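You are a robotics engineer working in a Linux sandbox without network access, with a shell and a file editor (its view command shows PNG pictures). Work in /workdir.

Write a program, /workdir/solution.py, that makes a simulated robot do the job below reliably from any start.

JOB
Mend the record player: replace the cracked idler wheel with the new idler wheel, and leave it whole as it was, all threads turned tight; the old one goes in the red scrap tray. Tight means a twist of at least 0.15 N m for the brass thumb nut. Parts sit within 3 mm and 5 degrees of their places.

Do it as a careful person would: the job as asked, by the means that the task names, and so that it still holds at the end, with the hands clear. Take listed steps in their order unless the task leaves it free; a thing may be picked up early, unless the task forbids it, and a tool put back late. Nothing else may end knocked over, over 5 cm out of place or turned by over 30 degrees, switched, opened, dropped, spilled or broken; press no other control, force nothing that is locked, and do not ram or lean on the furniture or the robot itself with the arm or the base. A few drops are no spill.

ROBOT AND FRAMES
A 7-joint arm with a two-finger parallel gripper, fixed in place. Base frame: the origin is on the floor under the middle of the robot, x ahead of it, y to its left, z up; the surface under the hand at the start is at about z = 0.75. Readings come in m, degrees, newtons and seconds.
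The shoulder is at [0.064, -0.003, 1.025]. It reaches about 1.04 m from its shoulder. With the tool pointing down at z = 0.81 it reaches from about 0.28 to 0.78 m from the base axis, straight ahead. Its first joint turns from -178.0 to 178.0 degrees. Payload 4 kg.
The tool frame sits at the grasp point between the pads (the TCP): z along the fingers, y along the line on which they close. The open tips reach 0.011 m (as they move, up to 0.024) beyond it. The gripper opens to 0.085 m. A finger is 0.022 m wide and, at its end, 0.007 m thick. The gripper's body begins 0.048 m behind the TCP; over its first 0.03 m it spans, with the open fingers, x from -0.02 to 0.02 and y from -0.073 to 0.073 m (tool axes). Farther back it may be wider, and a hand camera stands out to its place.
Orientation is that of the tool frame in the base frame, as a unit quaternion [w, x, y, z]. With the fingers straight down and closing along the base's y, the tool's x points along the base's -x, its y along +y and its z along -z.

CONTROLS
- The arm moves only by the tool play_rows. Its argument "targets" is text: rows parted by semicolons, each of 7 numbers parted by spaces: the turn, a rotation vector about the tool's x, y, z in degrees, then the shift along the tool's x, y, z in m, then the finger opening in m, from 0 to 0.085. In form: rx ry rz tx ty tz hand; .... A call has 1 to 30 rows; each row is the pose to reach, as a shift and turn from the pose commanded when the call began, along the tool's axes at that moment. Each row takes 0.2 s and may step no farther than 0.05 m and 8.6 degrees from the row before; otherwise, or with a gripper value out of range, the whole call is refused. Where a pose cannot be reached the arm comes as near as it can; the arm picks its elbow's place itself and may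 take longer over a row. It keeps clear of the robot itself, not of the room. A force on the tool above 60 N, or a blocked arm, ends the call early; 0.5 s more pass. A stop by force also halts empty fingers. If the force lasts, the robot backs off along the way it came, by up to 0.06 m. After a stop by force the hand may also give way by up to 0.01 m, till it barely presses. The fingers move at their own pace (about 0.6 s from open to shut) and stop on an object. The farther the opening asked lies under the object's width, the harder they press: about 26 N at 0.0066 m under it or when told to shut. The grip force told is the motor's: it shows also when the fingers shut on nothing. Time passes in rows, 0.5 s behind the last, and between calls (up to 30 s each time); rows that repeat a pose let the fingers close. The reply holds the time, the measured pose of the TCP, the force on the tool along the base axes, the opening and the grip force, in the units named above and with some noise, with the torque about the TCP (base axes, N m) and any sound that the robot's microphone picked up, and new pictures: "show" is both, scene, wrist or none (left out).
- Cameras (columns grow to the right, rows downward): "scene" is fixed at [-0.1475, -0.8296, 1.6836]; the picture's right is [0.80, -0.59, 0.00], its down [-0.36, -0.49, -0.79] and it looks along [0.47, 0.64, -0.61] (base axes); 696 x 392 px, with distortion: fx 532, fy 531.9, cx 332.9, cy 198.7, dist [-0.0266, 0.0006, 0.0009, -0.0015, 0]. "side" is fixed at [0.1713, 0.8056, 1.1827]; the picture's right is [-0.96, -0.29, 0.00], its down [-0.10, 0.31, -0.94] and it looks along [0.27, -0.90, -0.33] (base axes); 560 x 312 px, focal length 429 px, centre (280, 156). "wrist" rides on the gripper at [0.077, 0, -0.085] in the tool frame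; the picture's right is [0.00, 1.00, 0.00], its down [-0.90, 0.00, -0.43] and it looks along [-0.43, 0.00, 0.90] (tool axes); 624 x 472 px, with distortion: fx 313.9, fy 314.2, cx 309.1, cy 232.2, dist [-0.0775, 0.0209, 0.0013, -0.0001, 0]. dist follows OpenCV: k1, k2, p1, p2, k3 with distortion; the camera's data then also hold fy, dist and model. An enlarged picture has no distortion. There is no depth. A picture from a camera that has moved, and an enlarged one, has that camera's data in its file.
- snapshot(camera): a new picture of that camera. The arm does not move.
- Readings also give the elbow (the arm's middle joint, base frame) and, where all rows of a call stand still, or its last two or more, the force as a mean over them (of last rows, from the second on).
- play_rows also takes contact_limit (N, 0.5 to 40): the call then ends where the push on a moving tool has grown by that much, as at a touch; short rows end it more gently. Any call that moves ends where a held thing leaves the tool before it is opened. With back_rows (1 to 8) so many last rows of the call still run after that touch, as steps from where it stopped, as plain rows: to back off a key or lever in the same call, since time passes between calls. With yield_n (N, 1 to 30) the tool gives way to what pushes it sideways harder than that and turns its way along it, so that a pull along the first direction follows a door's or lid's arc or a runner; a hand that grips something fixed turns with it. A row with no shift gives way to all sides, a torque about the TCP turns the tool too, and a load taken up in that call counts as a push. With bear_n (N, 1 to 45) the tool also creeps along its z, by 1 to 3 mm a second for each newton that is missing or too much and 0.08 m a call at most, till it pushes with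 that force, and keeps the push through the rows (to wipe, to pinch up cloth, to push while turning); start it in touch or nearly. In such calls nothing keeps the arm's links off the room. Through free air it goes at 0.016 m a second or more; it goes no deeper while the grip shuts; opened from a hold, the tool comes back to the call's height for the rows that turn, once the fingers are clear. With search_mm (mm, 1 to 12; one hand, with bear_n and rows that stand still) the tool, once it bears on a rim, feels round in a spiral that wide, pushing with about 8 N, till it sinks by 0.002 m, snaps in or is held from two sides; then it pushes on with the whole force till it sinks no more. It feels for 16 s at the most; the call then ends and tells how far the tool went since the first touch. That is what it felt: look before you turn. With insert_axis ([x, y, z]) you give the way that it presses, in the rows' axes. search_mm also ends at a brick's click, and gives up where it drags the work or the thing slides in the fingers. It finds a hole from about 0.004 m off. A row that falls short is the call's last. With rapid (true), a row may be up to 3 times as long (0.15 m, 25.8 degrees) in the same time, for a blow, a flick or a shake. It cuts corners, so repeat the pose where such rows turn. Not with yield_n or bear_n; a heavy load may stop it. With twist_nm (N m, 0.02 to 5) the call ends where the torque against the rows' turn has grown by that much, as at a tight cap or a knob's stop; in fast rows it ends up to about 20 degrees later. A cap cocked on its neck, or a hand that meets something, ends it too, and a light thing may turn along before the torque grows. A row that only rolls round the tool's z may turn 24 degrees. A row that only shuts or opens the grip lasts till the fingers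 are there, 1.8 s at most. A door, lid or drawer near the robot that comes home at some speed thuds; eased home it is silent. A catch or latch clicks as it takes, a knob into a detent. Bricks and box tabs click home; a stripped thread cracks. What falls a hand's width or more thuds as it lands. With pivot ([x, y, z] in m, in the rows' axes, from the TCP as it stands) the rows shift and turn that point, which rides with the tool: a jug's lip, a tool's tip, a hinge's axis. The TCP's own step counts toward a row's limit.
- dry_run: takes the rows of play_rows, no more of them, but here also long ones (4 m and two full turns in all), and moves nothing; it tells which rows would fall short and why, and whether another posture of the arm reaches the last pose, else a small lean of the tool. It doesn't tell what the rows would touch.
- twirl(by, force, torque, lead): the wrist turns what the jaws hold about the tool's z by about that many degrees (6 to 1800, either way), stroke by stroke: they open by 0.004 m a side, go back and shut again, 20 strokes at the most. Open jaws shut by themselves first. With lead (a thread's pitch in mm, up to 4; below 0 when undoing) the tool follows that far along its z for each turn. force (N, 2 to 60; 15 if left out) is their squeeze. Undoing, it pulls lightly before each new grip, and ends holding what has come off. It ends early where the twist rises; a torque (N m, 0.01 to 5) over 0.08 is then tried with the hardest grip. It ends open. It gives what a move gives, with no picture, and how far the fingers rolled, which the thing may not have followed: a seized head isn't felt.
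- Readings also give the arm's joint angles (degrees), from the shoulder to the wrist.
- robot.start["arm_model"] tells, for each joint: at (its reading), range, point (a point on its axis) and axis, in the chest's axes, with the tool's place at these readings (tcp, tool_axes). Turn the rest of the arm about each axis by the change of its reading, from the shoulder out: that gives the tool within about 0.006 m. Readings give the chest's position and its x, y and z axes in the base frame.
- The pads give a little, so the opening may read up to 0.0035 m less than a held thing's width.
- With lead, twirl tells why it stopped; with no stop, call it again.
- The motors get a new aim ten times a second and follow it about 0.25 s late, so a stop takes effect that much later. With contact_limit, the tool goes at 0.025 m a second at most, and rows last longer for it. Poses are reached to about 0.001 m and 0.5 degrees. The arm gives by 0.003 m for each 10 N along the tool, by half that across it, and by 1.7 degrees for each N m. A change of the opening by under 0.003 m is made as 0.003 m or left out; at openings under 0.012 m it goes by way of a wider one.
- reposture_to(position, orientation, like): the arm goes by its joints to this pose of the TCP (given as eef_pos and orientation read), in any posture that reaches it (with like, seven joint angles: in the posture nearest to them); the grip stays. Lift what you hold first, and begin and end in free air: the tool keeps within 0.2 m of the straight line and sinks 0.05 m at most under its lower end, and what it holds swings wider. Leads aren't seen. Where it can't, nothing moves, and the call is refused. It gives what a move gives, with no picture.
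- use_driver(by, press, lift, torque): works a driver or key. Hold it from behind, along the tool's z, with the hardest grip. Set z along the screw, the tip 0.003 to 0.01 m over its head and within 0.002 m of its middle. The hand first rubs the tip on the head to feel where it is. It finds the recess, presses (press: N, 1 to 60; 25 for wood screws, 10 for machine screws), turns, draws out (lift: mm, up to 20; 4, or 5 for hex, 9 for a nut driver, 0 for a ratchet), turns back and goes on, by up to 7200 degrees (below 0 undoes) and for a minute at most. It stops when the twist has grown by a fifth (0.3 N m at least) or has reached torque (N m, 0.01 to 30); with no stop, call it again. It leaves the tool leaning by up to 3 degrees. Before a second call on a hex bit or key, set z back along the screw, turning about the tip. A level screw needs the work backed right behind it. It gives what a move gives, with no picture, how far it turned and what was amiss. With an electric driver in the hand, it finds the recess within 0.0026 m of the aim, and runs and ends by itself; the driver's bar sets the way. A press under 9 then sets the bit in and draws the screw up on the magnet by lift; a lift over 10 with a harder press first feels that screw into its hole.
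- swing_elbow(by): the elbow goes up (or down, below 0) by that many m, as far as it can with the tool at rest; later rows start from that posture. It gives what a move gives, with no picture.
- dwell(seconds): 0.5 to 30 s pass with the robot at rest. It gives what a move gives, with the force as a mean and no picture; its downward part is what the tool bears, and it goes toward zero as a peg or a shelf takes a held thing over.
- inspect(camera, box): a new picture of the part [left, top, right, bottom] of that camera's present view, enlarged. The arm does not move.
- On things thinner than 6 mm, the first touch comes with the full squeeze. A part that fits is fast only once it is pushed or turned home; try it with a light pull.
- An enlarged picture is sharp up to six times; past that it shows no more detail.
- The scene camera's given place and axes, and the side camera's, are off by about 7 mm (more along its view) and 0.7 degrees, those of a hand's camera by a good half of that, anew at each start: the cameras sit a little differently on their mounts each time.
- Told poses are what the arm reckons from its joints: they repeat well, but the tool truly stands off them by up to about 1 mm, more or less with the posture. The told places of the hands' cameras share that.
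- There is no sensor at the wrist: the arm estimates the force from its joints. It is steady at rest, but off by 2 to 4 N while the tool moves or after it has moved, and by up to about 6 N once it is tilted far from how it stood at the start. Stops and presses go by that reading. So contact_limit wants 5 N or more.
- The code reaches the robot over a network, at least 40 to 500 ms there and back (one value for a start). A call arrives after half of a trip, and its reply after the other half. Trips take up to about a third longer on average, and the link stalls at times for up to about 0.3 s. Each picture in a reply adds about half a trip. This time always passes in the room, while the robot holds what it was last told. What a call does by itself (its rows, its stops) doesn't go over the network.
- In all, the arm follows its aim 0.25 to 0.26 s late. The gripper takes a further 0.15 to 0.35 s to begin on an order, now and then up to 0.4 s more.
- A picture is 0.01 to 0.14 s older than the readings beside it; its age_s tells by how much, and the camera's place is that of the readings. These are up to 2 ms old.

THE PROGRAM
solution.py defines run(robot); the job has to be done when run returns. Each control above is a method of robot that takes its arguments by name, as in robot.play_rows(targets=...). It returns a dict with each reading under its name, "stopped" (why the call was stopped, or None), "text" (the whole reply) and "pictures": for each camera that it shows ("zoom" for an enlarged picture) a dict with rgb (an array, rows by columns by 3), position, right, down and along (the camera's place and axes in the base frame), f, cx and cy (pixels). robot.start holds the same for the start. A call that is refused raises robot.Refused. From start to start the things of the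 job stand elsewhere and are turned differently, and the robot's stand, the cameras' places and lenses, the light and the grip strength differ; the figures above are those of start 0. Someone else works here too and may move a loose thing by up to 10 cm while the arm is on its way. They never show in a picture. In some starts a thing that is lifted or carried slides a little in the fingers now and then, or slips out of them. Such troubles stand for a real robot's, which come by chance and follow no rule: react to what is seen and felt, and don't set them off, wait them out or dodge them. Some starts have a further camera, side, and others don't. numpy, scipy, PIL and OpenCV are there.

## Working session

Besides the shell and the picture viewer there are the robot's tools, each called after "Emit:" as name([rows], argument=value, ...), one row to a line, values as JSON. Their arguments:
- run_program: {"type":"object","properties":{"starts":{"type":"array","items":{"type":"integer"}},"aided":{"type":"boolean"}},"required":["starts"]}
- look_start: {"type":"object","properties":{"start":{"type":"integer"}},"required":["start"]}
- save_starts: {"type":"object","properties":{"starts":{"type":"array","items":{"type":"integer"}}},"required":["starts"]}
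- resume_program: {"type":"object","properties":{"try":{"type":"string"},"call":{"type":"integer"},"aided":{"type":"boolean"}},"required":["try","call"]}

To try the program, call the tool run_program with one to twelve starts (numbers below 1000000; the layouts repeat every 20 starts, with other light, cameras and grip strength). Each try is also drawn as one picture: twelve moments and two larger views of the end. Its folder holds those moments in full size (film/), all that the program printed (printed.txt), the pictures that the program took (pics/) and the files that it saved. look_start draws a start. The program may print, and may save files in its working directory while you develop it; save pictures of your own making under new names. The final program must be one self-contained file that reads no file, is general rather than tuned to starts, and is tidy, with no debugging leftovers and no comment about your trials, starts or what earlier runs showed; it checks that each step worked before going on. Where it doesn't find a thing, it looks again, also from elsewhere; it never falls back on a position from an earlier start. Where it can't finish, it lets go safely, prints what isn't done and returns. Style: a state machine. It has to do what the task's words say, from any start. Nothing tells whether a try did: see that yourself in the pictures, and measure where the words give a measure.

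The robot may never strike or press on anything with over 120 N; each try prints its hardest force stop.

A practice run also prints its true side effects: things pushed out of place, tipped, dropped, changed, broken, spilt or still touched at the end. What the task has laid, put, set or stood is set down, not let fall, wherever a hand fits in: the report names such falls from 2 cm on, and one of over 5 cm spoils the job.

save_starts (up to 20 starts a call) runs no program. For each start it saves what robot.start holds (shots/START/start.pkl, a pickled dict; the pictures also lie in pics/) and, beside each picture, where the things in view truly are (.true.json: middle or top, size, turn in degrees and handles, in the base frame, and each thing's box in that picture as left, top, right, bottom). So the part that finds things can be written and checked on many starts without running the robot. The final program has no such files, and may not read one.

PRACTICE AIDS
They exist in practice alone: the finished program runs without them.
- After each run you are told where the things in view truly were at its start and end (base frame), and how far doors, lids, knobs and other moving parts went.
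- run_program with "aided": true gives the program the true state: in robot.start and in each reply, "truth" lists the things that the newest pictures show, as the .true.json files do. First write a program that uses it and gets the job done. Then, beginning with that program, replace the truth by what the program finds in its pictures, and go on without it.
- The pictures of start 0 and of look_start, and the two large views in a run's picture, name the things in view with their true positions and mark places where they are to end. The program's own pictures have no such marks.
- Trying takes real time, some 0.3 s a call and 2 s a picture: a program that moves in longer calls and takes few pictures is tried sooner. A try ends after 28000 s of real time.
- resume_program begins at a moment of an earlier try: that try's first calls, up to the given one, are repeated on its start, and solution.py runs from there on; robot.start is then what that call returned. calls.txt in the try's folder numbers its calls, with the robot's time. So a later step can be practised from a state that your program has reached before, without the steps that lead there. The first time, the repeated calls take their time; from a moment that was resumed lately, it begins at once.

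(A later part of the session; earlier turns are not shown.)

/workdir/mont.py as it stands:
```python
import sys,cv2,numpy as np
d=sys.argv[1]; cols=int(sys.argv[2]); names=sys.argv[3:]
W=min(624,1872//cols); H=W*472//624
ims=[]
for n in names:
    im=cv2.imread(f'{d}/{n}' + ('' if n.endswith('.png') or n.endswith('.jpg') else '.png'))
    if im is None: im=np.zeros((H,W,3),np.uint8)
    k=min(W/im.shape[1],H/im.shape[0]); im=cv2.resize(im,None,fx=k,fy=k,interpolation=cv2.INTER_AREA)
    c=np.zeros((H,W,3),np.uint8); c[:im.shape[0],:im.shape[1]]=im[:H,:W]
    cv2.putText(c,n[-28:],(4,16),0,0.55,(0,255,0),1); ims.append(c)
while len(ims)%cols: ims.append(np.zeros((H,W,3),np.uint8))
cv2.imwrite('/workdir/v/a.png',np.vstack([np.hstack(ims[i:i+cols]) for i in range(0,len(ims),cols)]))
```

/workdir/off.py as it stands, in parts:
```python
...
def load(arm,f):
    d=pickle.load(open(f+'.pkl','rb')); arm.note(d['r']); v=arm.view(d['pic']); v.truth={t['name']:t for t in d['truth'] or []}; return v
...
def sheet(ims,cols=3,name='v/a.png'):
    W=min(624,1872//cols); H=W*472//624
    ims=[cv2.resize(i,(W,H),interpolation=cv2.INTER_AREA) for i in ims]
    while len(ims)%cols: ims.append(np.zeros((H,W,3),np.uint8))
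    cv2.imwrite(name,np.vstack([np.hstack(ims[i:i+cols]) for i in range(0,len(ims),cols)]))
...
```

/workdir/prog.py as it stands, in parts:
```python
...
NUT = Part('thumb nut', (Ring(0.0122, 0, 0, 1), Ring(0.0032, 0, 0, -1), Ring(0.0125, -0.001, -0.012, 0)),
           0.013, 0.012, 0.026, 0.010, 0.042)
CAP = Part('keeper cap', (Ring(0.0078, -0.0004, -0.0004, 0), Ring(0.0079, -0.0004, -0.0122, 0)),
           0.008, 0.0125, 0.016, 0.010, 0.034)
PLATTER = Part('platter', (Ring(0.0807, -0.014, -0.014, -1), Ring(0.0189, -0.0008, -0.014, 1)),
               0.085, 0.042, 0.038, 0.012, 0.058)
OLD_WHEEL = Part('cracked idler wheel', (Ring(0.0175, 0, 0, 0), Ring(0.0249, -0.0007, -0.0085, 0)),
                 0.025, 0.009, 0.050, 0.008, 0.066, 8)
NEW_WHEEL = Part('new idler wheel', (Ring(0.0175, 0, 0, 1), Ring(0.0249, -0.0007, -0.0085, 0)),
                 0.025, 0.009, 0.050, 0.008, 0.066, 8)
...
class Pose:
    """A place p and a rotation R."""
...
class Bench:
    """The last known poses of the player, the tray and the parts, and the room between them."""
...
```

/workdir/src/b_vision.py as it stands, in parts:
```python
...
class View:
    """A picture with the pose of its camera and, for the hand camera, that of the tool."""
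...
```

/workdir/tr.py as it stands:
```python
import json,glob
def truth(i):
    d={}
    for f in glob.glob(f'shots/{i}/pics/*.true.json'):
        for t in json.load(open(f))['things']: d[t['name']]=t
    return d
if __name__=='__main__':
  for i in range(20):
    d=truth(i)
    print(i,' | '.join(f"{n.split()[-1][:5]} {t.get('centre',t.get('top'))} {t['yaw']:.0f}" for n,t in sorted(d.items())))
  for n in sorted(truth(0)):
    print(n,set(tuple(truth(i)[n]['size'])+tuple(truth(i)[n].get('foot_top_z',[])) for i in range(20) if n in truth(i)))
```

```bash
cd /workdir; cat > lg.sh <<'E'
#!/bin/bash
# lg.sh DIR FROM TO : log lines for calls in range, shortened
awk -v a=$2 -v b=$3 '$1>=a && $1<=b' runs/$1/log.txt | sed -e 's/the force on the tool changed by as much as was asked.*/CONTACT/' -e "s/'contact_limit': /cl/" -e 's/ q \[[^]]*\]//' -e 's/hover_over\.//; s/take\.straddle\./str./; s/\.follow\.play//; s/\.shift\.play//; s/remove_[a-z]*\.//; s/fit_[a-z_]*\.//; s/scrap_old_wheel\.//' | cut -c1-${4:-190}
E
chmod +x lg.sh; grep -E 'STATE|LOOK|HOLD|PICK|SETBACK|TRACK|  player|  tray|heard|twirl' runs/011_start15/log.txt | sed -e 's/ q \[[^]]*\]//' | cut -c1-210
```

```text
  0    0.0 STATE FIND_PLAYER
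  4    6.6 STATE CALIBRATE
 21   32.3   player [322.3 429.5 819.5] -37.99999999999999 mount [-4.6 5.0 6.3]
 21   32.3 STATE SURVEY
 25   37.1   PICK new idler wheel True [389.3 657.7 774.2] 1 | true [389.0 658.0 775.5] 0
 27   42.8   tray [749.0 229.7 753.5] 107.81888961791994 rest [-244.8 23.9 -28.0]
 27   42.8 STATE REMOVE_NUT
 30   49.7   TRACK [-0.1 0.2 0.0] yaw -38.00 support 0.8
 31   49.7   LOOK thumb nut True [np.float64(0.91), np.float64(0.09)] moved [0.1 -0.0 -0.5] tilt 0.0 pin -0.5 | err [0.3 0.6 -1.1] tilt 0
 36  132.8 remove_nut.set_aside.take.turn_nut.twirl 1 {'by': -1800, 'lead': -1.0, 'force': 25} [322.9 429.2 896.2] F [-2.2, -0.8, 1.3] g 0.0384 0.0  ['fingers rolled: -920.0', 'strokes: 6']
 42  143.8   TRACK [0.2 -0.2 0.0] yaw -38.00 support 0.78
 43  143.8   LOOK thumb nut True [np.float64(0.92), np.float64(0.06)] moved [-0.0 0.0 2.8] tilt 0.0 pin 2.3 | err [0.5 0.4 -1.2] tilt 0
 48  227.2 remove_nut.set_aside.take.turn_nut.twirl 1 {'by': -1800, 'lead': -1.0, 'force': 25} [322.4 429.3 898.6] F [-2.5, 0.0, 1.0] g 0.038 0.0  ['fingers rolled: -920.0', 'strokes: 6']
 54  238.2   TRACK [-0.2 0.1 0.0] yaw -38.00 support 0.76
 55  238.2   LOOK thumb nut True [np.float64(0.86), np.float64(0.05)] moved [0.0 -0.0 2.4] tilt 0.0 pin 4.7 | err [0.3 0.6 -0.8] tilt 0
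 60  270.9 remove_nut.set_aside.take.turn_nut.twirl 1 {'by': -1800, 'lead': -1.0, 'force': 25} [322.0 428.2 903.6] F [-1.5, 1.1, -0.4] g 0.0258 44.9 it has come off its thread and is still held ['fingers rolled
 66  284.4   HOLD thumb nut slid(tool) [-0.0 -0.2 -0.0] tilt 0.3 | err(tool) [1.1 -0.1 0.1] tilt 1
 73  292.2   LOOK thumb nut True [np.float64(0.75), np.float64(0.12)] moved [-0.5 0.2 -0.1] tilt 0.0 pin None | err [0.7 -0.1 -0.5] tilt 0
 73  292.2 STATE REMOVE_PLATTER
 76  297.0   TRACK [0.2 -0.0 0.0] yaw -38.00 support 0.91
 77  297.0   LOOK platter True [np.float64(0.91), np.float64(0.09), np.float64(0.08)] moved [-0.0 0.1 -0.3] tilt 0.2 pin -0.3 | err [-0.6 0.6 -0.8] tilt 0
 84  312.1   HOLD platter slid(tool) [0.1 -0.2 -0.0] tilt 0.1 | err(tool) [0.4 -0.5 1.1] tilt 0
 91  321.5   LOOK platter True [np.float64(0.92), np.float64(0.07)] moved [0.3 0.3 0.0] tilt 0.2 pin None | err [0.2 0.3 -0.7] tilt 0
 91  321.5 STATE REMOVE_CAP
 94  326.8   TRACK [0.0 -0.0 0.0] yaw -37.97 support 0.79
 95  326.8   LOOK keeper cap True [np.float64(0.91), np.float64(0.23), np.float64(0.27)] moved [0.0 -0.0 -0.2] tilt 0.0 pin -0.2 | err [0.0 0.4 -0.7] tilt 0
101  335.4 remove_cap.set_aside.take.lift.shift.play 2 {'contact_limit': 30} [323.5 373.4 882.3] F [-1.4, -2.6, -0.9] g 0.016 44.4  ['heard: pop']
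104  338.6   HOLD keeper cap slid(tool) [0.0 -0.2 -0.0] tilt 0.0 | err(tool) [0.1 -0.5 1.1] tilt 0
111  346.3   LOOK keeper cap True [np.float64(0.96), np.float64(0.26)] moved [0.3 0.3 0.6] tilt 0.0 pin None | err [0.3 0.5 -0.3] tilt 0
111  346.3 STATE SCRAP_OLD_WHEEL
114  349.4   TRACK [-0.1 0.1 0.0] yaw -38.06 support 0.77
115  349.4   LOOK cracked idler wheel True [np.float64(0.9)] moved [0.2 -0.0 -0.8] tilt 0.8 pin -0.8 | err [0.1 0.5 -1.0] tilt 0
123  365.1   HOLD cracked idler wheel slid(tool) [-0.1 0.1 0.3] tilt 1.1 | err(tool) [0.1 -0.7 1.5] tilt 1
128  372.6   LOOK cracked idler wheel True [np.float64(0.82), np.float64(0.15), np.float64(0.19)] moved [0.8 0.5 -0.2] tilt 1.8 pin None | err [1.5 0.7 -0.2] tilt 0
131  377.1 STATE FIT_NEW_WHEEL
134  385.6   LOOK new idler wheel True [np.float64(0.99)] moved [-0.4 0.0 0.6] tilt 0.0 pin None | err [-0.1 -0.2 -0.8] tilt 0
144  402.1   TRACK [0.2 -0.1 0.0] yaw -37.86 support 0.87
145  402.1   HOLD new idler wheel slid(tool) [0.2 0.1 0.4] tilt 1.7 | err(tool) [-0.1 0.1 2.2] tilt 1
149  407.6   LOOK new idler wheel True [np.float64(1.0)] moved [0.2 0.1 -0.1] tilt 0.0 pin -1.2 | err [0.5 0.5 -1.4] tilt 0
149  407.6 STATE FIT_CAP
152  410.8   LOOK keeper cap True [np.float64(0.97), np.float64(0.33)] moved [-0.1 0.0 -0.0] tilt 0.0 pin None | err [0.5 0.6 -0.4] tilt 0
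161  422.2   TRACK [-0.3 0.1 0.0] yaw -37.94 support 0.76
162  422.2   HOLD keeper cap slid(tool) [1.4 -0.1 -0.6] tilt 7.4 | err(tool) [1.5 -0.6 0.9] tilt 0
166  426.1   TRACK [0.1 0.0 0.0] yaw -38.02 support 0.81
167  426.1   HOLD keeper cap slid(tool) [-0.0 0.0 -0.0] tilt 0.6 | err(tool) [0.8 -0.2 0.2] tilt 8
176  438.1   LOOK keeper cap True [np.float64(0.85), np.float64(0.38), np.float64(0.34)] moved [-1.0 -1.2 -2.6] tilt 0.0 pin -1.0 | err [-0.7 -0.2 -3.5] tilt 0
176  438.1 STATE FIT_PLATTER
179  443.9   LOOK platter True [np.float64(0.93), np.float64(0.08), np.float64(0.06)] moved [-0.2 0.2 0.0] tilt 0.2 pin None | err [-0.0 0.5 -0.7] tilt 0
186  453.8 SETBACK the platter left the fingers
188  456.6 STATE FIT_PLATTER
192  460.2   PICK platter True [145.8 601.4 791.2] 0 | true [146.0 601.0 792.0] 0
195  467.4   LOOK platter True [np.float64(0.92), np.float64(0.1)] moved [-0.5 0.1 -0.0] tilt 0.2 pin None | err [-0.7 0.5 -0.8] tilt 0
203  481.2   HOLD platter slid(tool) [0.3 -0.2 0.4] tilt 0.6 | err(tool) [0.3 0.1 1.1] tilt 1
210  491.1   LOOK platter True [np.float64(0.94)] moved [-0.2 -0.1 0.1] tilt 0.2 pin -0.1 | err [-0.6 0.7 -0.6] tilt 0
210  491.1 STATE FIT_NUT
213  495.9   LOOK thumb nut True [np.float64(0.71), np.float64(0.14), np.float64(0.15)] moved [-0.3 0.6 -0.0] tilt 0.0 pin None | err [0.5 0.5 -0.5] tilt 0
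222  509.1   TRACK [0.1 0.2 0.0] yaw -38.02 support 0.74
223  509.1   HOLD thumb nut slid(tool) [0.5 -0.4 0.1] tilt 0.8 | err(tool) [0.5 -0.1 0.9] tilt 0
229  517.4 STATE TIGHTEN_NUT
231  518.6   TRACK [0.2 -0.3 0.0] yaw -38.02 support 0.76
232  518.6   LOOK thumb nut True [np.float64(0.89), np.float64(0.08)] moved [0.1 0.3 -0.2] tilt 0.0 pin 5.7 | err [0.7 0.6 -0.8] tilt 0
235  585.3 tighten_nut.turn_nut.twirl 1 {'by': 1800, 'lead': 1.0, 'force': 15, 'torque': 0.3} [322.9 429.5 897.3] F [-0.1, -0.3, 2.0] g 0.0384 0.1  ['fingers rolled: 920.0', 'strokes: 6']
241  595.8   TRACK [-0.0 -0.0 0.0] yaw -38.02 support 0.77
242  595.8   LOOK thumb nut True [np.float64(0.92), np.float64(0.08)] moved [0.0 -0.0 -2.4] tilt 0.0 pin 3.4 | err [0.7 0.6 -0.2] tilt 0
247  665.3 tighten_nut.turn_nut.twirl 1 {'by': 1800, 'lead': 1.0, 'force': 15, 'torque': 0.3} [322.7 429.8 894.2] F [-2.9, 1.3, 2.3] g 0.038 0.0  ['fingers rolled: 920.0', 'strokes: 6']
253  675.8   TRACK [0.0 0.1 0.0] yaw -38.02 support 0.78
254  675.8   LOOK thumb nut True [np.float64(0.92), np.float64(0.06)] moved [-0.0 0.0 -2.6] tilt 0.0 pin 0.8 | err [0.7 0.6 -0.8] tilt 0
257  709.9 tighten_nut.turn_nut.twirl 1 {'by': 1800, 'lead': 1.0, 'force': 15, 'torque': 0.3} [322.8 428.8 892.9] F [-3.5, -1.8, 2.0] g 0.0384 0.1 the twist at the wrist rose to the torque asked for ['fingers r
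262  717.3   TRACK [-0.5 0.3 0.0] yaw -38.02 support 0.8
263  717.3   LOOK thumb nut True [np.float64(0.93), np.float64(0.07)] moved [-0.0 0.0 -0.7] tilt 0.0 pin 0.0 | err [0.2 0.9 -0.5] tilt 0
```

```bash
cd /workdir; grep -E 'LOOK|HOLD|PICK|SETBACK|heard' runs/011_start0/log.txt | sed -e 's/ q \[[^]]*\]//' | cut -c1-170 | awk '$1>60' | head -90
```

```text
 69  286.2   HOLD thumb nut slid(tool) [0.0 0.0 0.0] tilt 0.3 | err(tool) [-0.3 0.3 1.3] tilt 1
 76  293.2   LOOK thumb nut True [np.float64(0.74), np.float64(0.2)] moved [-0.0 -0.7 0.5] tilt 0.0 pin None | err [0.1 -0.4 -0.6] tilt 0
 80  297.8   LOOK platter True [np.float64(0.93)] moved [0.0 0.0 -0.2] tilt 0.1 pin -0.2 | err [-0.4 -0.5 -0.9] tilt 0
 86  311.0   HOLD platter slid(tool) [-0.1 0.2 0.4] tilt 0.2 | err(tool) [0.1 -0.3 1.1] tilt 0
 93  319.7   LOOK platter True [np.float64(0.93)] moved [0.4 0.1 0.0] tilt 0.1 pin None | err [0.3 -0.4 -0.9] tilt 0
 97  324.1   LOOK keeper cap True [np.float64(0.83), np.float64(0.29), np.float64(0.24)] moved [-0.0 -0.1 -0.3] tilt 0.0 pin -0.3 | err [0.2 -0.5 -0.9] tilt 0
102  331.1 remove_cap.set_aside.take.lift.shift.play 2 {'contact_limit': 30} [352.0 2.5 881.9] F [-1.9, 1.4, -1.5] g 0.0156 25.6  ['heard: pop']
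105  334.1   HOLD keeper cap slid(tool) [0.0 -0.3 0.0] tilt 0.2 | err(tool) [0.1 0.1 1.5] tilt 1
112  341.0   LOOK keeper cap True [np.float64(0.91), np.float64(0.3), np.float64(0.26)] moved [0.4 0.0 0.8] tilt 0.0 pin None | err [0.6 -0.6 -0.5] tilt 0
116  343.8   LOOK cracked idler wheel False [np.float64(0.24), np.float64(0.26), np.float64(0.12)] | err [0.2 -0.2 -0.3] tilt 0
120  347.5   PICK cracked idler wheel True [351.9 2.4 833.7] 0 | true [352.0 3.0 834.5] 0
124  353.1   LOOK cracked idler wheel False [np.float64(0.22), np.float64(0.12)] | err [-0.3 -0.6 -0.8] tilt 0
128  356.8   PICK cracked idler wheel True [352.1 2.4 833.8] 0 | true [352.0 3.0 834.5] 0
132  362.2   LOOK cracked idler wheel False [np.float64(0.23), np.float64(0.12)] | err [0.4 -0.4 -0.7] tilt 0
136  365.9   PICK cracked idler wheel True [352.1 2.4 833.7] 0 | true [352.0 3.0 834.5] 0
140  371.5   LOOK cracked idler wheel False [np.float64(0.23), np.float64(0.15)] | err [-0.2 -0.9 -0.8] tilt 0
144  375.2   PICK cracked idler wheel True [352.1 2.2 833.8] 0 | true [352.0 3.0 834.5] 0
148  381.1   LOOK cracked idler wheel False [np.float64(0.19), np.float64(0.15)] | err [0.4 -0.9 -0.7] tilt 0
148  381.1 SETBACK the cracked idler wheel does not show from close by
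153  385.7   PICK cracked idler wheel True [352.0 2.5 833.7] 0 | true [352.0 3.0 834.5] 0
157  391.1   LOOK cracked idler wheel False [np.float64(0.38), np.float64(0.09)] | err [0.1 -0.4 -0.8] tilt 0
161  394.8   PICK cracked idler wheel True [352.1 2.7 833.7] 0 | true [352.0 3.0 834.5] 0
165  400.6   LOOK cracked idler wheel False [np.float64(0.34)] | err [-0.0 -0.3 -0.8] tilt 0
169  404.3   PICK cracked idler wheel True [351.9 2.4 833.9] 0 | true [352.0 3.0 834.5] 0
173  409.8   LOOK cracked idler wheel False [np.float64(0.22), np.float64(0.15)] | err [0.2 -0.4 -0.6] tilt 0
177  413.5   PICK cracked idler wheel True [351.9 2.3 833.9] 0 | true [352.0 3.0 834.5] 0
181  419.1   LOOK cracked idler wheel False [np.float64(0.3), np.float64(0.17)] | err [-0.2 -0.7 -0.6] tilt 0
185  422.8   PICK cracked idler wheel True [352.2 2.3 834.0] 0 | true [352.0 3.0 834.5] 0
189  428.6   LOOK cracked idler wheel False [np.float64(0.19), np.float64(0.11)] | err [0.2 -0.7 -0.5] tilt 0
189  428.6 SETBACK the cracked idler wheel does not show from close by
194  433.3   PICK cracked idler wheel True [351.9 2.6 833.8] 0 | true [352.0 3.0 834.5] 0
198  438.7   LOOK cracked idler wheel True [np.float64(0.92), np.float64(0.15)] moved [0.7 -0.0 -0.2] tilt 0.9 pin -0.6 | err [0.6 -0.5 -0.9] tilt 0
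209  455.4   HOLD cracked idler wheel slid(tool) [-1.1 0.3 2.9] tilt 2.3 | err(tool) [-0.3 0.2 1.5] tilt 2
216  464.0   LOOK cracked idler wheel True [np.float64(0.88)] moved [-0.1 -0.3 -0.0] tilt 0.1 pin None | err [0.1 -0.1 -0.7] tilt 0
223  477.0   LOOK new idler wheel True [np.float64(0.99)] moved [0.2 0.5 0.1] tilt 0.1 pin None | err [0.2 -0.5 -1.0] tilt 0
234  493.7   HOLD new idler wheel slid(tool) [0.2 -0.1 0.3] tilt 1.0 | err(tool) [-0.6 0.3 2.4] tilt 1
243  503.2   LOOK new idler wheel True [np.float64(0.99), np.float64(0.04)] moved [0.2 0.2 1.0] tilt 0.1 pin -0.3 | err [-0.4 -0.3 -0.6] tilt 0
246  506.1   LOOK keeper cap True [np.float64(0.9), np.float64(0.27), np.float64(0.22)] moved [-0.3 -0.5 -0.0] tilt 0.0 pin None | err [0.4 -1.0 -0.5] tilt 0
253  515.7 SETBACK the keeper cap left the fingers
259  521.6   PICK keeper cap True [308.5 -72.3 855.9] 33 | true [348.0 2.0 852.2] 46
262  530.3   LOOK keeper cap True [np.float64(0.51), np.float64(0.27), np.float64(0.5)] moved [3.1 -17.3 3.5] tilt 40.5 pin None | err [-36.4 -91.6 7.2] tilt 46
265  533.0   LOOK keeper cap True [np.float64(0.23), np.float64(0.48), np.float64(0.44)] moved [0.5 -6.2 11.3] tilt 43.4 pin None | err [-35.8 -97.8 18.5] tilt 46
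268  535.8   LOOK keeper cap False [np.float64(0.49), np.float64(0.49), np.float64(0.28)] | err [-35.8 -97.8 18.5] tilt 46
272  540.2   PICK keeper cap True [342.1 1.4 846.9] 43 | true [348.0 2.0 852.2] 46
276  554.4   LOOK keeper cap True [np.float64(0.81), np.float64(0.4), np.float64(0.35)] moved [1.1 -0.9 4.1] tilt 47.2 pin None | err [-4.8 -1.5 -1.3] tilt 46
282  560.7 SETBACK the fingers met something beside the keeper cap
287  566.6   LOOK keeper cap True [np.float64(0.97), np.float64(0.44), np.float64(0.23)] moved [0.3 -1.3 3.6] tilt 39.5 pin None | err [-4.4 -2.8 2.3] tilt 46
294  572.5 SETBACK the fingers met something beside the keeper cap
298  580.1   LOOK keeper cap True [np.float64(0.77), np.float64(0.58), np.float64(0.38)] moved [-5.9 -1.5 1.5] tilt 32.3 pin None | err [-10.3 -4.3 3.7] tilt 46
301  583.5   LOOK keeper cap False [np.float64(0.68), np.float64(0.49), np.float64(0.39)] | err [-10.3 -4.3 3.7] tilt 46
305  592.0   PICK keeper cap False None None | true [348.0 2.0 852.2] 46
309  597.3   PICK keeper cap True [310.4 -72.3 859.1] 31 | true [348.0 2.0 852.2] 46
312  606.4   LOOK keeper cap False [np.float64(0.35), np.float64(0.27), np.float64(0.26)] | err [-37.6 -74.3 6.8] tilt 46
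315  611.7   PICK keeper cap False None None | true [348.0 2.0 852.2] 46
319  616.9   PICK keeper cap True [310.6 -72.4 859.6] 31 | true [348.0 2.0 852.2] 46
322  626.5   LOOK keeper cap False [np.float64(0.31), np.float64(0.34), np.float64(0.27)] | err [-37.4 -74.4 7.4] tilt 46
326  631.9   PICK keeper cap True [349.9 -1.7 856.3] 15 | true [348.0 2.0 852.2] 46
329  637.9   LOOK keeper cap False [np.float64(0.54), np.float64(0.38), np.float64(0.31)] | err [1.9 -3.7 4.1] tilt 46
329  637.9 SETBACK the keeper cap does not show from close by
334  643.7   PICK keeper cap True [308.1 -73.3 855.2] 31 | true [348.0 2.0 852.2] 46
337  653.3   LOOK keeper cap False [np.float64(0.41), np.float64(0.24), np.float64(0.26)] | err [-39.9 -75.3 2.9] tilt 46
341  658.8   PICK keeper cap False None None | true [348.0 2.0 852.2] 46
344  664.3   PICK keeper cap False None None | true [348.0 2.0 852.2] 46
347  669.6   PICK keeper cap True [442.1 -78.6 863.0] 19 | true [348.0 2.0 852.2] 46
350  676.0   LOOK keeper cap False [np.float64(0.58), np.float64(0.13), np.float64(0.15)] | err [94.1 -80.6 10.7] tilt 46
353  680.8   PICK keeper cap False None None | true [348.0 2.0 852.2] 46
359  685.8   PICK keeper cap True [458.9 -65.9 890.5] 46 | true [348.0 2.0 852.2] 46
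362  695.4   LOOK keeper cap False [np.float64(0.42), np.float64(0.13)] | err [110.9 -67.9 38.3] tilt 46
366  701.2   PICK keeper cap True [444.7 -72.5 877.3] 19 | true [348.0 2.0 852.2] 46
369  707.7   LOOK keeper cap False [np.float64(0.38), np.float64(0.17)] | err [96.7 -74.5 25.1] tilt 46
372  712.7   PICK keeper cap False None None | true [348.0 2.0 852.2] 46
378  717.7   PICK keeper cap True [459.0 -65.7 889.7] 46 | true [348.0 2.0 852.2] 46
381  728.2   LOOK keeper cap False [np.float64(0.24)] | err [111.0 -67.7 37.5] tilt 46
381  728.2 SETBACK the keeper cap does not show from close by
386  734.9   PICK keeper cap True [444.5 -72.6 878.2] 21 | true [348.0 2.0 852.2] 46
389  741.8   LOOK keeper cap False [np.float64(0.46), np.float64(0.16)] | err [96.5 -74.6 26.0] tilt 46
394  746.8   PICK keeper cap True [360.7 -4.6 866.7] 18 | true [348.0 2.0 852.2] 46
397  755.1   LOOK keeper cap True [np.float64(0.54), np.float64(0.4), np.float64(0.36)] moved [-5.6 -2.1 -11.1] tilt 24.2 pin None | err [7.1 -8.7 3.3] tilt 46
400  757.7   LOOK keeper cap False [np.float64(0.53), np.float64(0.47), np.float64(0.42)] | err [7.1 -8.7 3.3] tilt 46
404  762.7   PICK keeper cap True [451.7 -112.7 861.0] 19 | true [348.0 2.0 852.2] 46
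407  770.8   LOOK keeper cap False [np.float64(0.33), np.float64(0.31), np.float64(0.27)] | err [103.7 -114.7 8.7] tilt 46
410  777.2   PICK keeper cap False None None | true [348.0 2.0 852.2] 46
416  782.1   PICK keeper cap True [459.0 -65.7 890.0] 46 | true [348.0 2.0 852.2] 46
419  791.5   LOOK keeper cap False [np.float64(0.45), np.float64(0.21)] | err [111.0 -67.7 37.8] tilt 46
419  791.5 SETBACK the keeper cap does not show from close by
```

```bash
cd /workdir; python mont.py runs/011_start0/pics 4 116_zoom 198_zoom 112_zoom 209_zoom 246_zoom 258_zoom 259_zoom 262_zoom 272_zoom 276_zoom 287_zoom 301_zoom 304_zoom 347_zoom 359_zoom 397_zoom; ./lg.sh 011_start0 246 257 250; ./lg.sh 011_start15 160 190 230
```

```text
246  506.1   LOOK keeper cap True [np.float64(0.9), np.float64(0.27), np.float64(0.22)] moved [-0.3 -0.5 -0.0] tilt 0.0 pin None | err [0.4 -1.0 -0.5] tilt 0
247  507.4 slide_on.str.settle.move 2  [362.9 -63.2 872.4] F [-0.5, 0.2, 1.9] g 0.0335 0.1  
248  508.4 slide_on.str.settle.move 2  [362.2 -62.7 872.5] F [0.6, 0.1, 0.9] g 0.0335 0.0  
249  509.4 slide_on.str.settle.move 2  [363.0 -63.0 871.4] F [-1.1, 0.3, 1.7] g 0.0335 0.1  
250  511.0 slide_on.str.feel 2 {cl6.0} [362.0 -62.9 846.6] F [-0.7, 0.6, 3.2] g 0.0335 0.0  
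251  512.4 slide_on.take.set_opening.play 1  [362.1 -62.9 846.6] F [-0.7, 0.6, 3.2] g 0.0156 25.8  
252  513.4 slide_on.take.lift 1 {cl30} [361.8 -63.0 858.6] F [-1.3, 1.0, -1.3] g 0.0156 26.1  
253  515.7 slide_on.bring_over.travel 7  [351.6 2.4 882.3] F [-1.5, -0.4, -0.6] g 0.0 20.9 stopped in row 7: the held thing left the tool; the commanded pose is now the measured one 
253  515.7 SETBACK the keeper cap left the fingers
254  517.3 attempt.recover.set_opening.play 1  [351.6 2.3 882.3] F [-1.6, -0.4, -0.6] g 0.03 0.0  
255  518.5 attempt.recover.rise_to.move 3  [351.8 2.1 912.5] F [-0.4, 1.3, -0.2] g 0.03 0.1  
255  518.5 STATE FIT_CAP
256  520.5 slide_on.str.search.lookouts.look_down_on.rise_to.move 7  [351.1 2.8 1069.7] F [-1.0, 1.7, -0.9] g 0.085 0.1  
257  521.6 slide_on.str.search.lookouts.look_down_on.move 3  [390.5 1.5 1068.9] F [-1.2, -0.5, 0.5] g 0.085 0.0  
160  422.2 slide_on.bring_over.travel.move 2  [324.6 374.4 882.0] F [-1.4, -0.5, 2.8] g 0.016 44.9  
161  422.2   TRACK [-0.3 0.1 0.0] yaw -37.94 support 0.76
162  422.2   HOLD keeper cap slid(tool) [1.4 -0.1 -0.6] tilt 7.4 | err(tool) [1.5 -0.6 0.9] tilt 0
163  424.0 slide_on.bring_over.settle.move 2  [321.5 371.9 881.5] F [0.0, -1.0, 0.6] g 0.016 44.8  
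164  425.1 slide_on.bring_over.settle.move 2  [322.6 372.1 881.3] F [0.1, -0.8, 0.5] g 0.016 44.7  
165  426.1 slide_on.bring_over.settle.move 2  [322.5 372.0 881.5] F [0.2, -0.7, 0.6] g 0.016 44.6  
166  426.1   TRACK [0.1 0.0 0.0] yaw -38.02 support 0.81
167  426.1   HOLD keeper cap slid(tool) [-0.0 0.0 -0.0] tilt 0.6 | err(tool) [0.8 -0.2 0.2] tilt 8
168  428.0 slide_on.bring_over.settle.move 2  [321.8 371.0 880.7] F [-0.3, -0.1, -0.1] g 0.016 45.3  
169  429.1 slide_on.bring_over.settle.move 2  [321.5 372.2 881.7] F [0.8, -1.0, -0.3] g 0.016 44.5  
170  430.2 slide_on.bring_over.settle.move 2  [322.5 372.1 880.3] F [0.3, -1.7, 0.1] g 0.016 45.5  
171  432.1 slide_on.feel 2 {cl6.0} [322.4 372.3 862.5] F [-2.5, 0.1, 1.4] g 0.016 44.2 stopped in row 2: CONTACT
172  434.0 press.play 6 {'bear_n': 18.0} [322.4 372.4 861.5] F [-4.8, -2.4, 17.1] g 0.016 44.3  
173  434.9 leave_seated.let_go.ease_off 1  [322.5 372.3 861.6] F [-3.9, -1.2, 11.4] g 0.016 44.8  
174  437.0 leave_seated.let_go.set_opening.play 1  [322.4 372.4 862.7] F [-1.9, 0.1, -0.5] g 0.0334 0.0  
175  438.1 leave_seated.let_go 2  [322.7 371.7 882.3] F [-3.2, -1.4, -0.1] g 0.0338 0.1  
176  438.1   LOOK keeper cap True [np.float64(0.85), np.float64(0.38), np.float64(0.34)] moved [-1.0 -1.2 -2.6] tilt 0.0 pin -1.0 | err [-0.7 -0.2 -3.5] tilt 0
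176  438.1 STATE FIT_PLATTER
177  442.6 slide_on.str.travel 14  [146.2 600.7 882.4] F [-2.0, -1.1, 0.0] g 0.0578 0.1  
178  443.9 slide_on.str.travel.move 3  [146.2 599.2 828.7] F [-3.2, 0.2, 0.5] g 0.0581 0.1  
179  443.9   LOOK platter True [np.float64(0.93), np.float64(0.08), np.float64(0.06)] moved [-0.2 0.2 0.0] tilt 0.2 pin None | err [-0.0 0.5 -0.7] tilt 0
180  445.4 slide_on.str.settle.move 2  [145.1 599.8 827.9] F [-3.3, 0.3, 0.7] g 0.0578 0.1  
181  446.7 slide_on.str.settle.move 2  [144.4 599.7 828.5] F [-2.6, -0.6, 0.3] g 0.0581 0.1  
182  447.8 slide_on.str.settle.move 2  [144.9 599.8 828.1] F [-2.9, -0.1, -0.1] g 0.0578 0.0  
183  449.5 slide_on.str.feel 2 {cl6.0} [144.9 598.8 802.1] F [-1.4, -2.4, 0.7] g 0.0578 0.1  
184  451.3 slide_on.take.set_opening.play 1  [145.4 599.4 802.9] F [-1.0, -0.6, 3.3] g 0.0376 44.2  
185  452.5 slide_on.take.lift 1 {cl30} [145.5 598.9 814.1] F [-1.6, -0.4, -1.4] g 0.0376 44.7  
186  453.8 slide_on.bring_over.travel 22  [150.4 594.2 859.4] F [-2.1, -0.2, -0.2] g 0.0118 2.5 stopped in row 4: the held thing left the tool; the commanded pose is now the measured one 
186  453.8 SETBACK the platter left the fingers
187  455.3 attempt.recover.set_opening.play 1  [149.9 594.5 859.8] F [-1.8, 0.3, -0.2] g 0.03 0.1  
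188  456.6 attempt.recover.rise_to.move 3  [150.4 594.0 889.2] F [-1.6, 0.4, 0.2] g 0.03 0.1  
188  456.6 STATE FIT_PLATTER
189  458.9 slide_on.str.search.lookouts.look_down_on.rise_to.move 8  [150.4 593.7 1070.7] F [-0.7, 1.7, 0.8] g 0.0851 0.0  
190  460.2 slide_on.str.search.lookouts.look_down_on.move 3  [155.3 624.1 1067.5] F [-1.4, 0.7, 1.1] g 0.0851 0.1  [ WARN:0@0.009] global loadsave.cpp:275 findDecoder imread_('runs/011_start0/pics/116_zoom.png'): can't open/read file: check file path/integrity
[ WARN:0@0.025] global loadsave.cpp:275 findDecoder imread_('runs/011_start0/pics/112_zoom.png'): can't open/read file: check file path/integrity
[ WARN:0@0.025] global loadsave.cpp:275 findDecoder imread_('runs/011_start0/pics/209_zoom.png'): can't open/read file: check file path/integrity
[ WARN:0@0.026] global loadsave.cpp:275 findDecoder imread_('runs/011_start0/pics/246_zoom.png'): can't open/read file: check file path/integrity
[ WARN:0@0.026] global loadsave.cpp:275 findDecoder imread_('runs/011_start0/pics/258_zoom.png'): can't open/read file: check file path/integrity
[ WARN:0@0.039] global loadsave.cpp:275 findDecoder imread_('runs/011_start0/pics/262_zoom.png'): can't open/read file: check file path/integrity
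[ WARN:0@0.040] global loadsave.cpp:275 findDecoder imread_('runs/011_start0/pics/272_zoom.png'): can't open/read file: check file path/integrity
[ WARN:0@0.040] global loadsave.cpp:275 findDecoder imread_('runs/011_start0/pics/276_zoom.png'): can't open/read file: check file path/integrity
[ WARN:0@0.040] global loadsave.cpp:275 findDecoder imread_('runs/011_start0/pics/287_zoom.png'): can't open/read file: check file path/integrity
[ WARN:0@0.041] global loadsave.cpp:275 findDecoder imread_('runs/011_start0/pics/301_zoom.png'): can't open/read file: check file path/integrity
[ WARN:0@0.041] global loadsave.cpp:275 findDecoder imread_('runs/011_start0/pics/304_zoom.png'): can't open/read file: check file path/integrity
```

View /workdir/v/a.png

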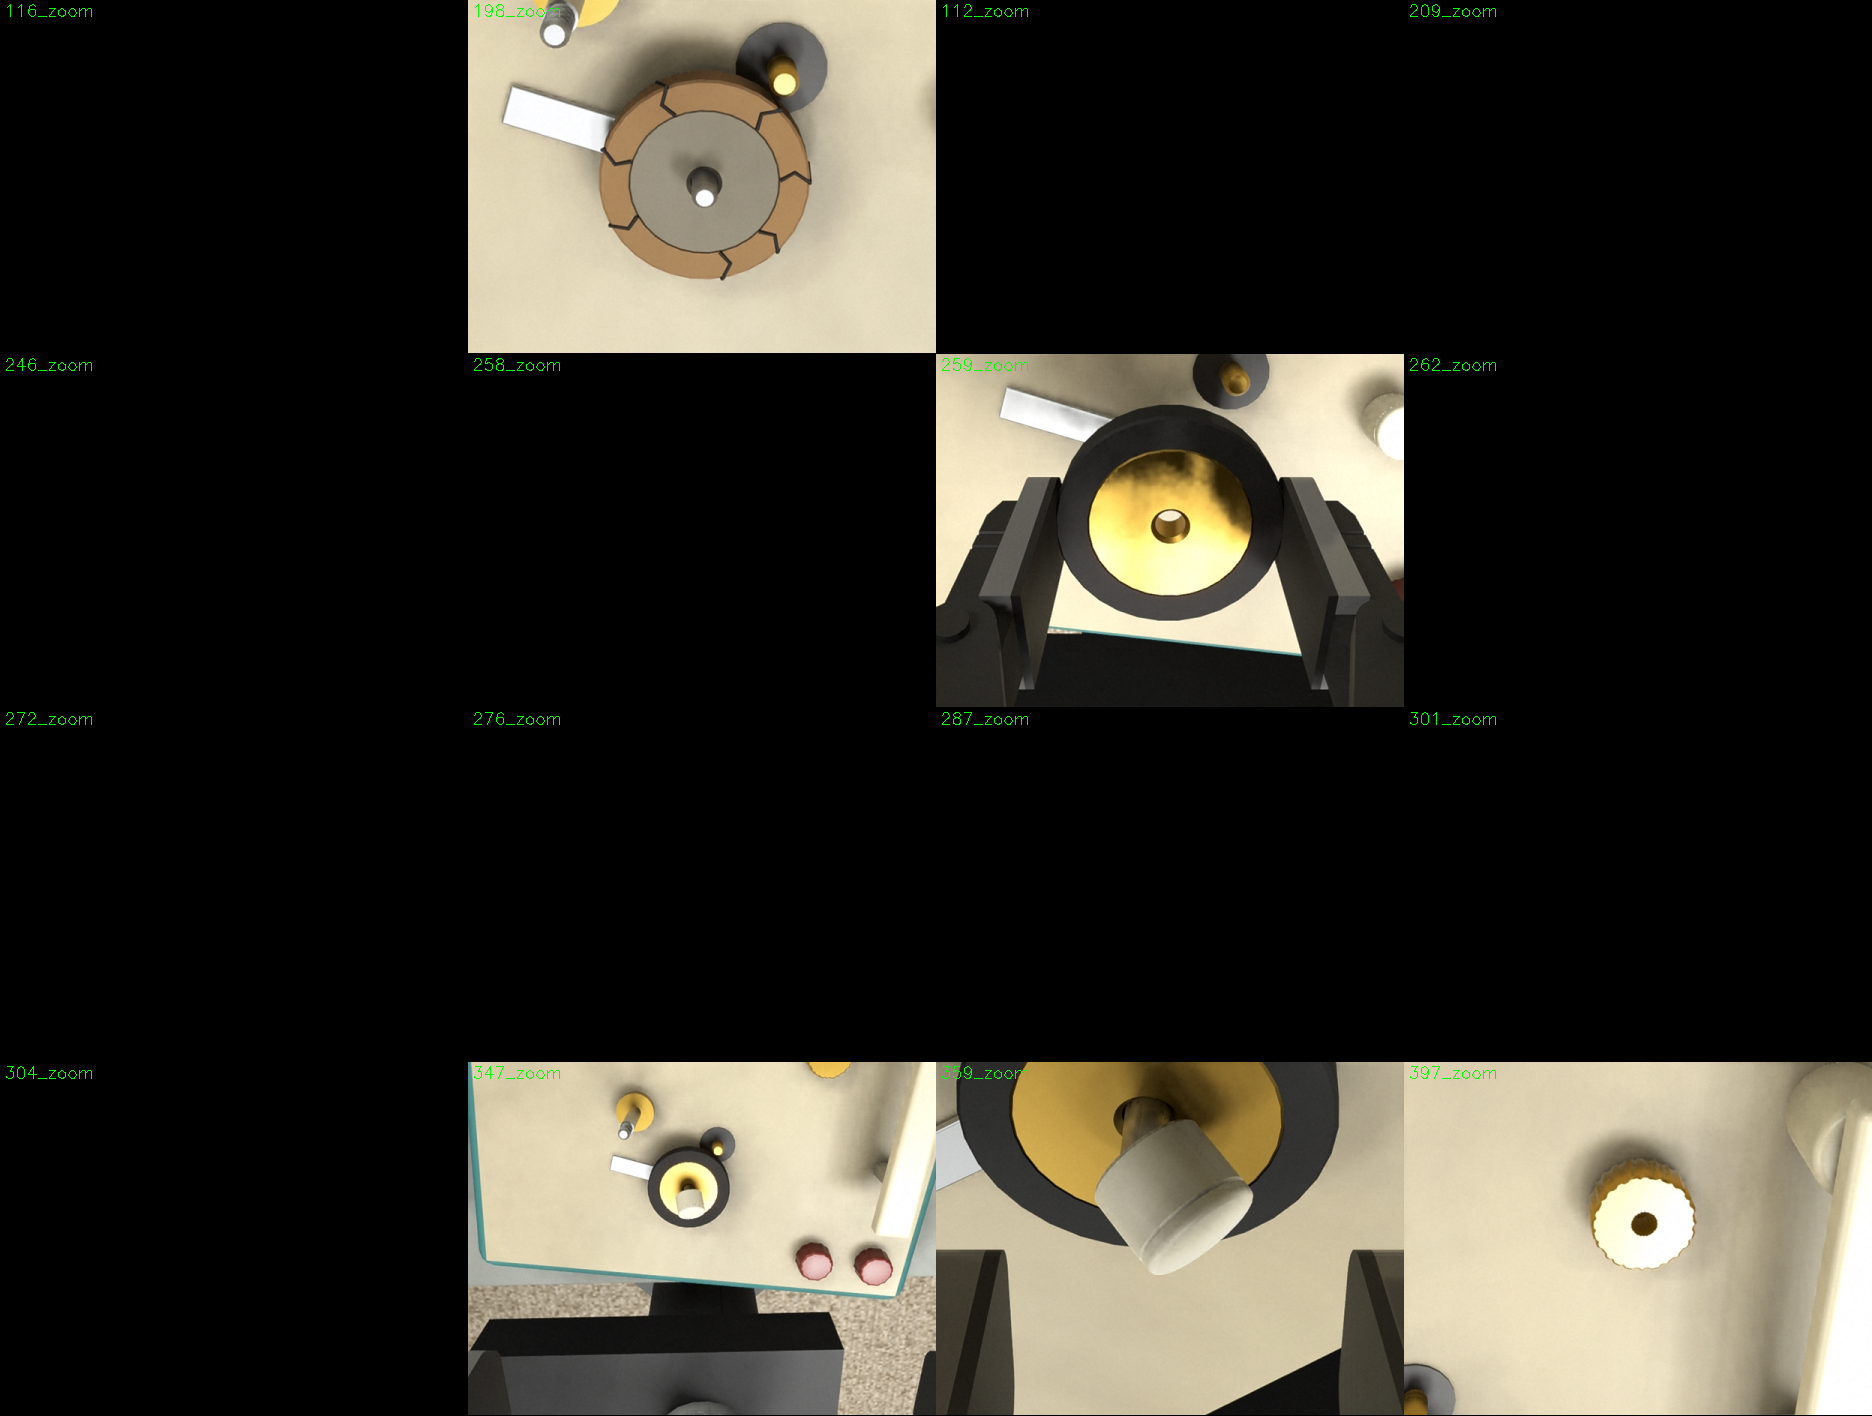

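```bash
cd /workdir; sed -n '30,48p' runs/011_start0/calls.txt | cut -c1-80; wc -l runs/011_start0/calls.txt; ls runs/011_start0/pics | grep png | sed -n '8,22p' | tr '\n' ' '; cat >> off.py <<'E'
import glob,os
PARTS={p.name:p for p in (NUT,CAP,PLATTER,OLD_WHEEL,NEW_WHEEL)}
NAMES={NUT:'brass thumb nut',CAP:'keeper cap',PLATTER:'record platter',OLD_WHEEL:'cracked',NEW_WHEEL:'new idler'}
class Run:
    def __init__(s,d):
        s.d=d='runs/'+d; s.meta=pickle.load(open(d+'/views.pkl','rb'))
        fs=sorted([f for f in glob.glob(d+'/pics/*.png') if f.endswith(('wrist.png','zoom.png')) and not os.path.basename(f).startswith('000')],key=lambda f:int(os.path.basename(f).split('_')[0]))
        assert len(fs)>=len(s.meta),(len(fs),len(s.meta)); fs=fs[len(fs)-len(s.meta):]
        for m,f in zip(s.meta,fs): m['file']=f
        s.by={m['n']:m for m in s.meta}
    def get(s,n):
        m=s.by[n]; P=lambda x: None if x is None else Pose(*x)
        v=View(dict(m['pic'],rgb=cv2.imread(m['file'])[:,:,::-1]),P(m['camera']),P(m['tool'])); v.truth={t['name']:t for t in m['truth']}; v.m=m
        b=Bench(); b.player=P(m['player']); b.tray=P(m['tray']); b.grey=m['grey']; b.places={PARTS[k]:P(x) for k,x in m['places'].items()}; v.hold=P(m['hold']); v.held=PARTS.get(m['held'])
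        return v,b
def label(im,t):
    cv2.putText(im,str(t),(5,24),0,0.8,(0,255,0),2); return im
E
cat > sh.py <<'E'
from off import *
import sys
ims=[]
for a in sys.argv[2:]:
    if 'start' in a: r=Run(a); d=a
    else: ims.append(label(r.get(int(a))[0].rgb[:,:,::-1].astype(np.uint8).copy(),d[-7:]+' '+a))
sheet(ims,int(sys.argv[1]))
E
python sh.py 4 011_start0 105 112 246 258 259 262 272 276 287 011_start15 104 111 162 167 176 122 144
```

```text
30 47.3 s play_rows
31 49.1 s play_rows
32 49.2 s snapshot
33 49.3 s inspect
34 50.6 s play_rows
35 51.6 s play_rows
36 52.6 s play_rows
37 54.2 s play_rows
38 116.8 s twirl
39 117.8 s play_rows
40 118.7 s swing_elbow
41 123.8 s play_rows
42 127.0 s play_rows
43 127.9 s play_rows
44 128.0 s snapshot
45 128.1 s inspect
46 129.4 s play_rows
47 130.4 s play_rows
48 131.4 s play_rows
421 runs/011_start0/calls.txt
010_wrist.png 014_wrist.png 016_wrist.png 030_wrist.png 031_zoom.png 035_wrist.png 039_wrist.png 040_zoom.png 054_wrist.png 055_zoom.png 069_wrist.png 070_zoom.png 084_zoom.png 091_zoom.png 094_wrist.png 
```

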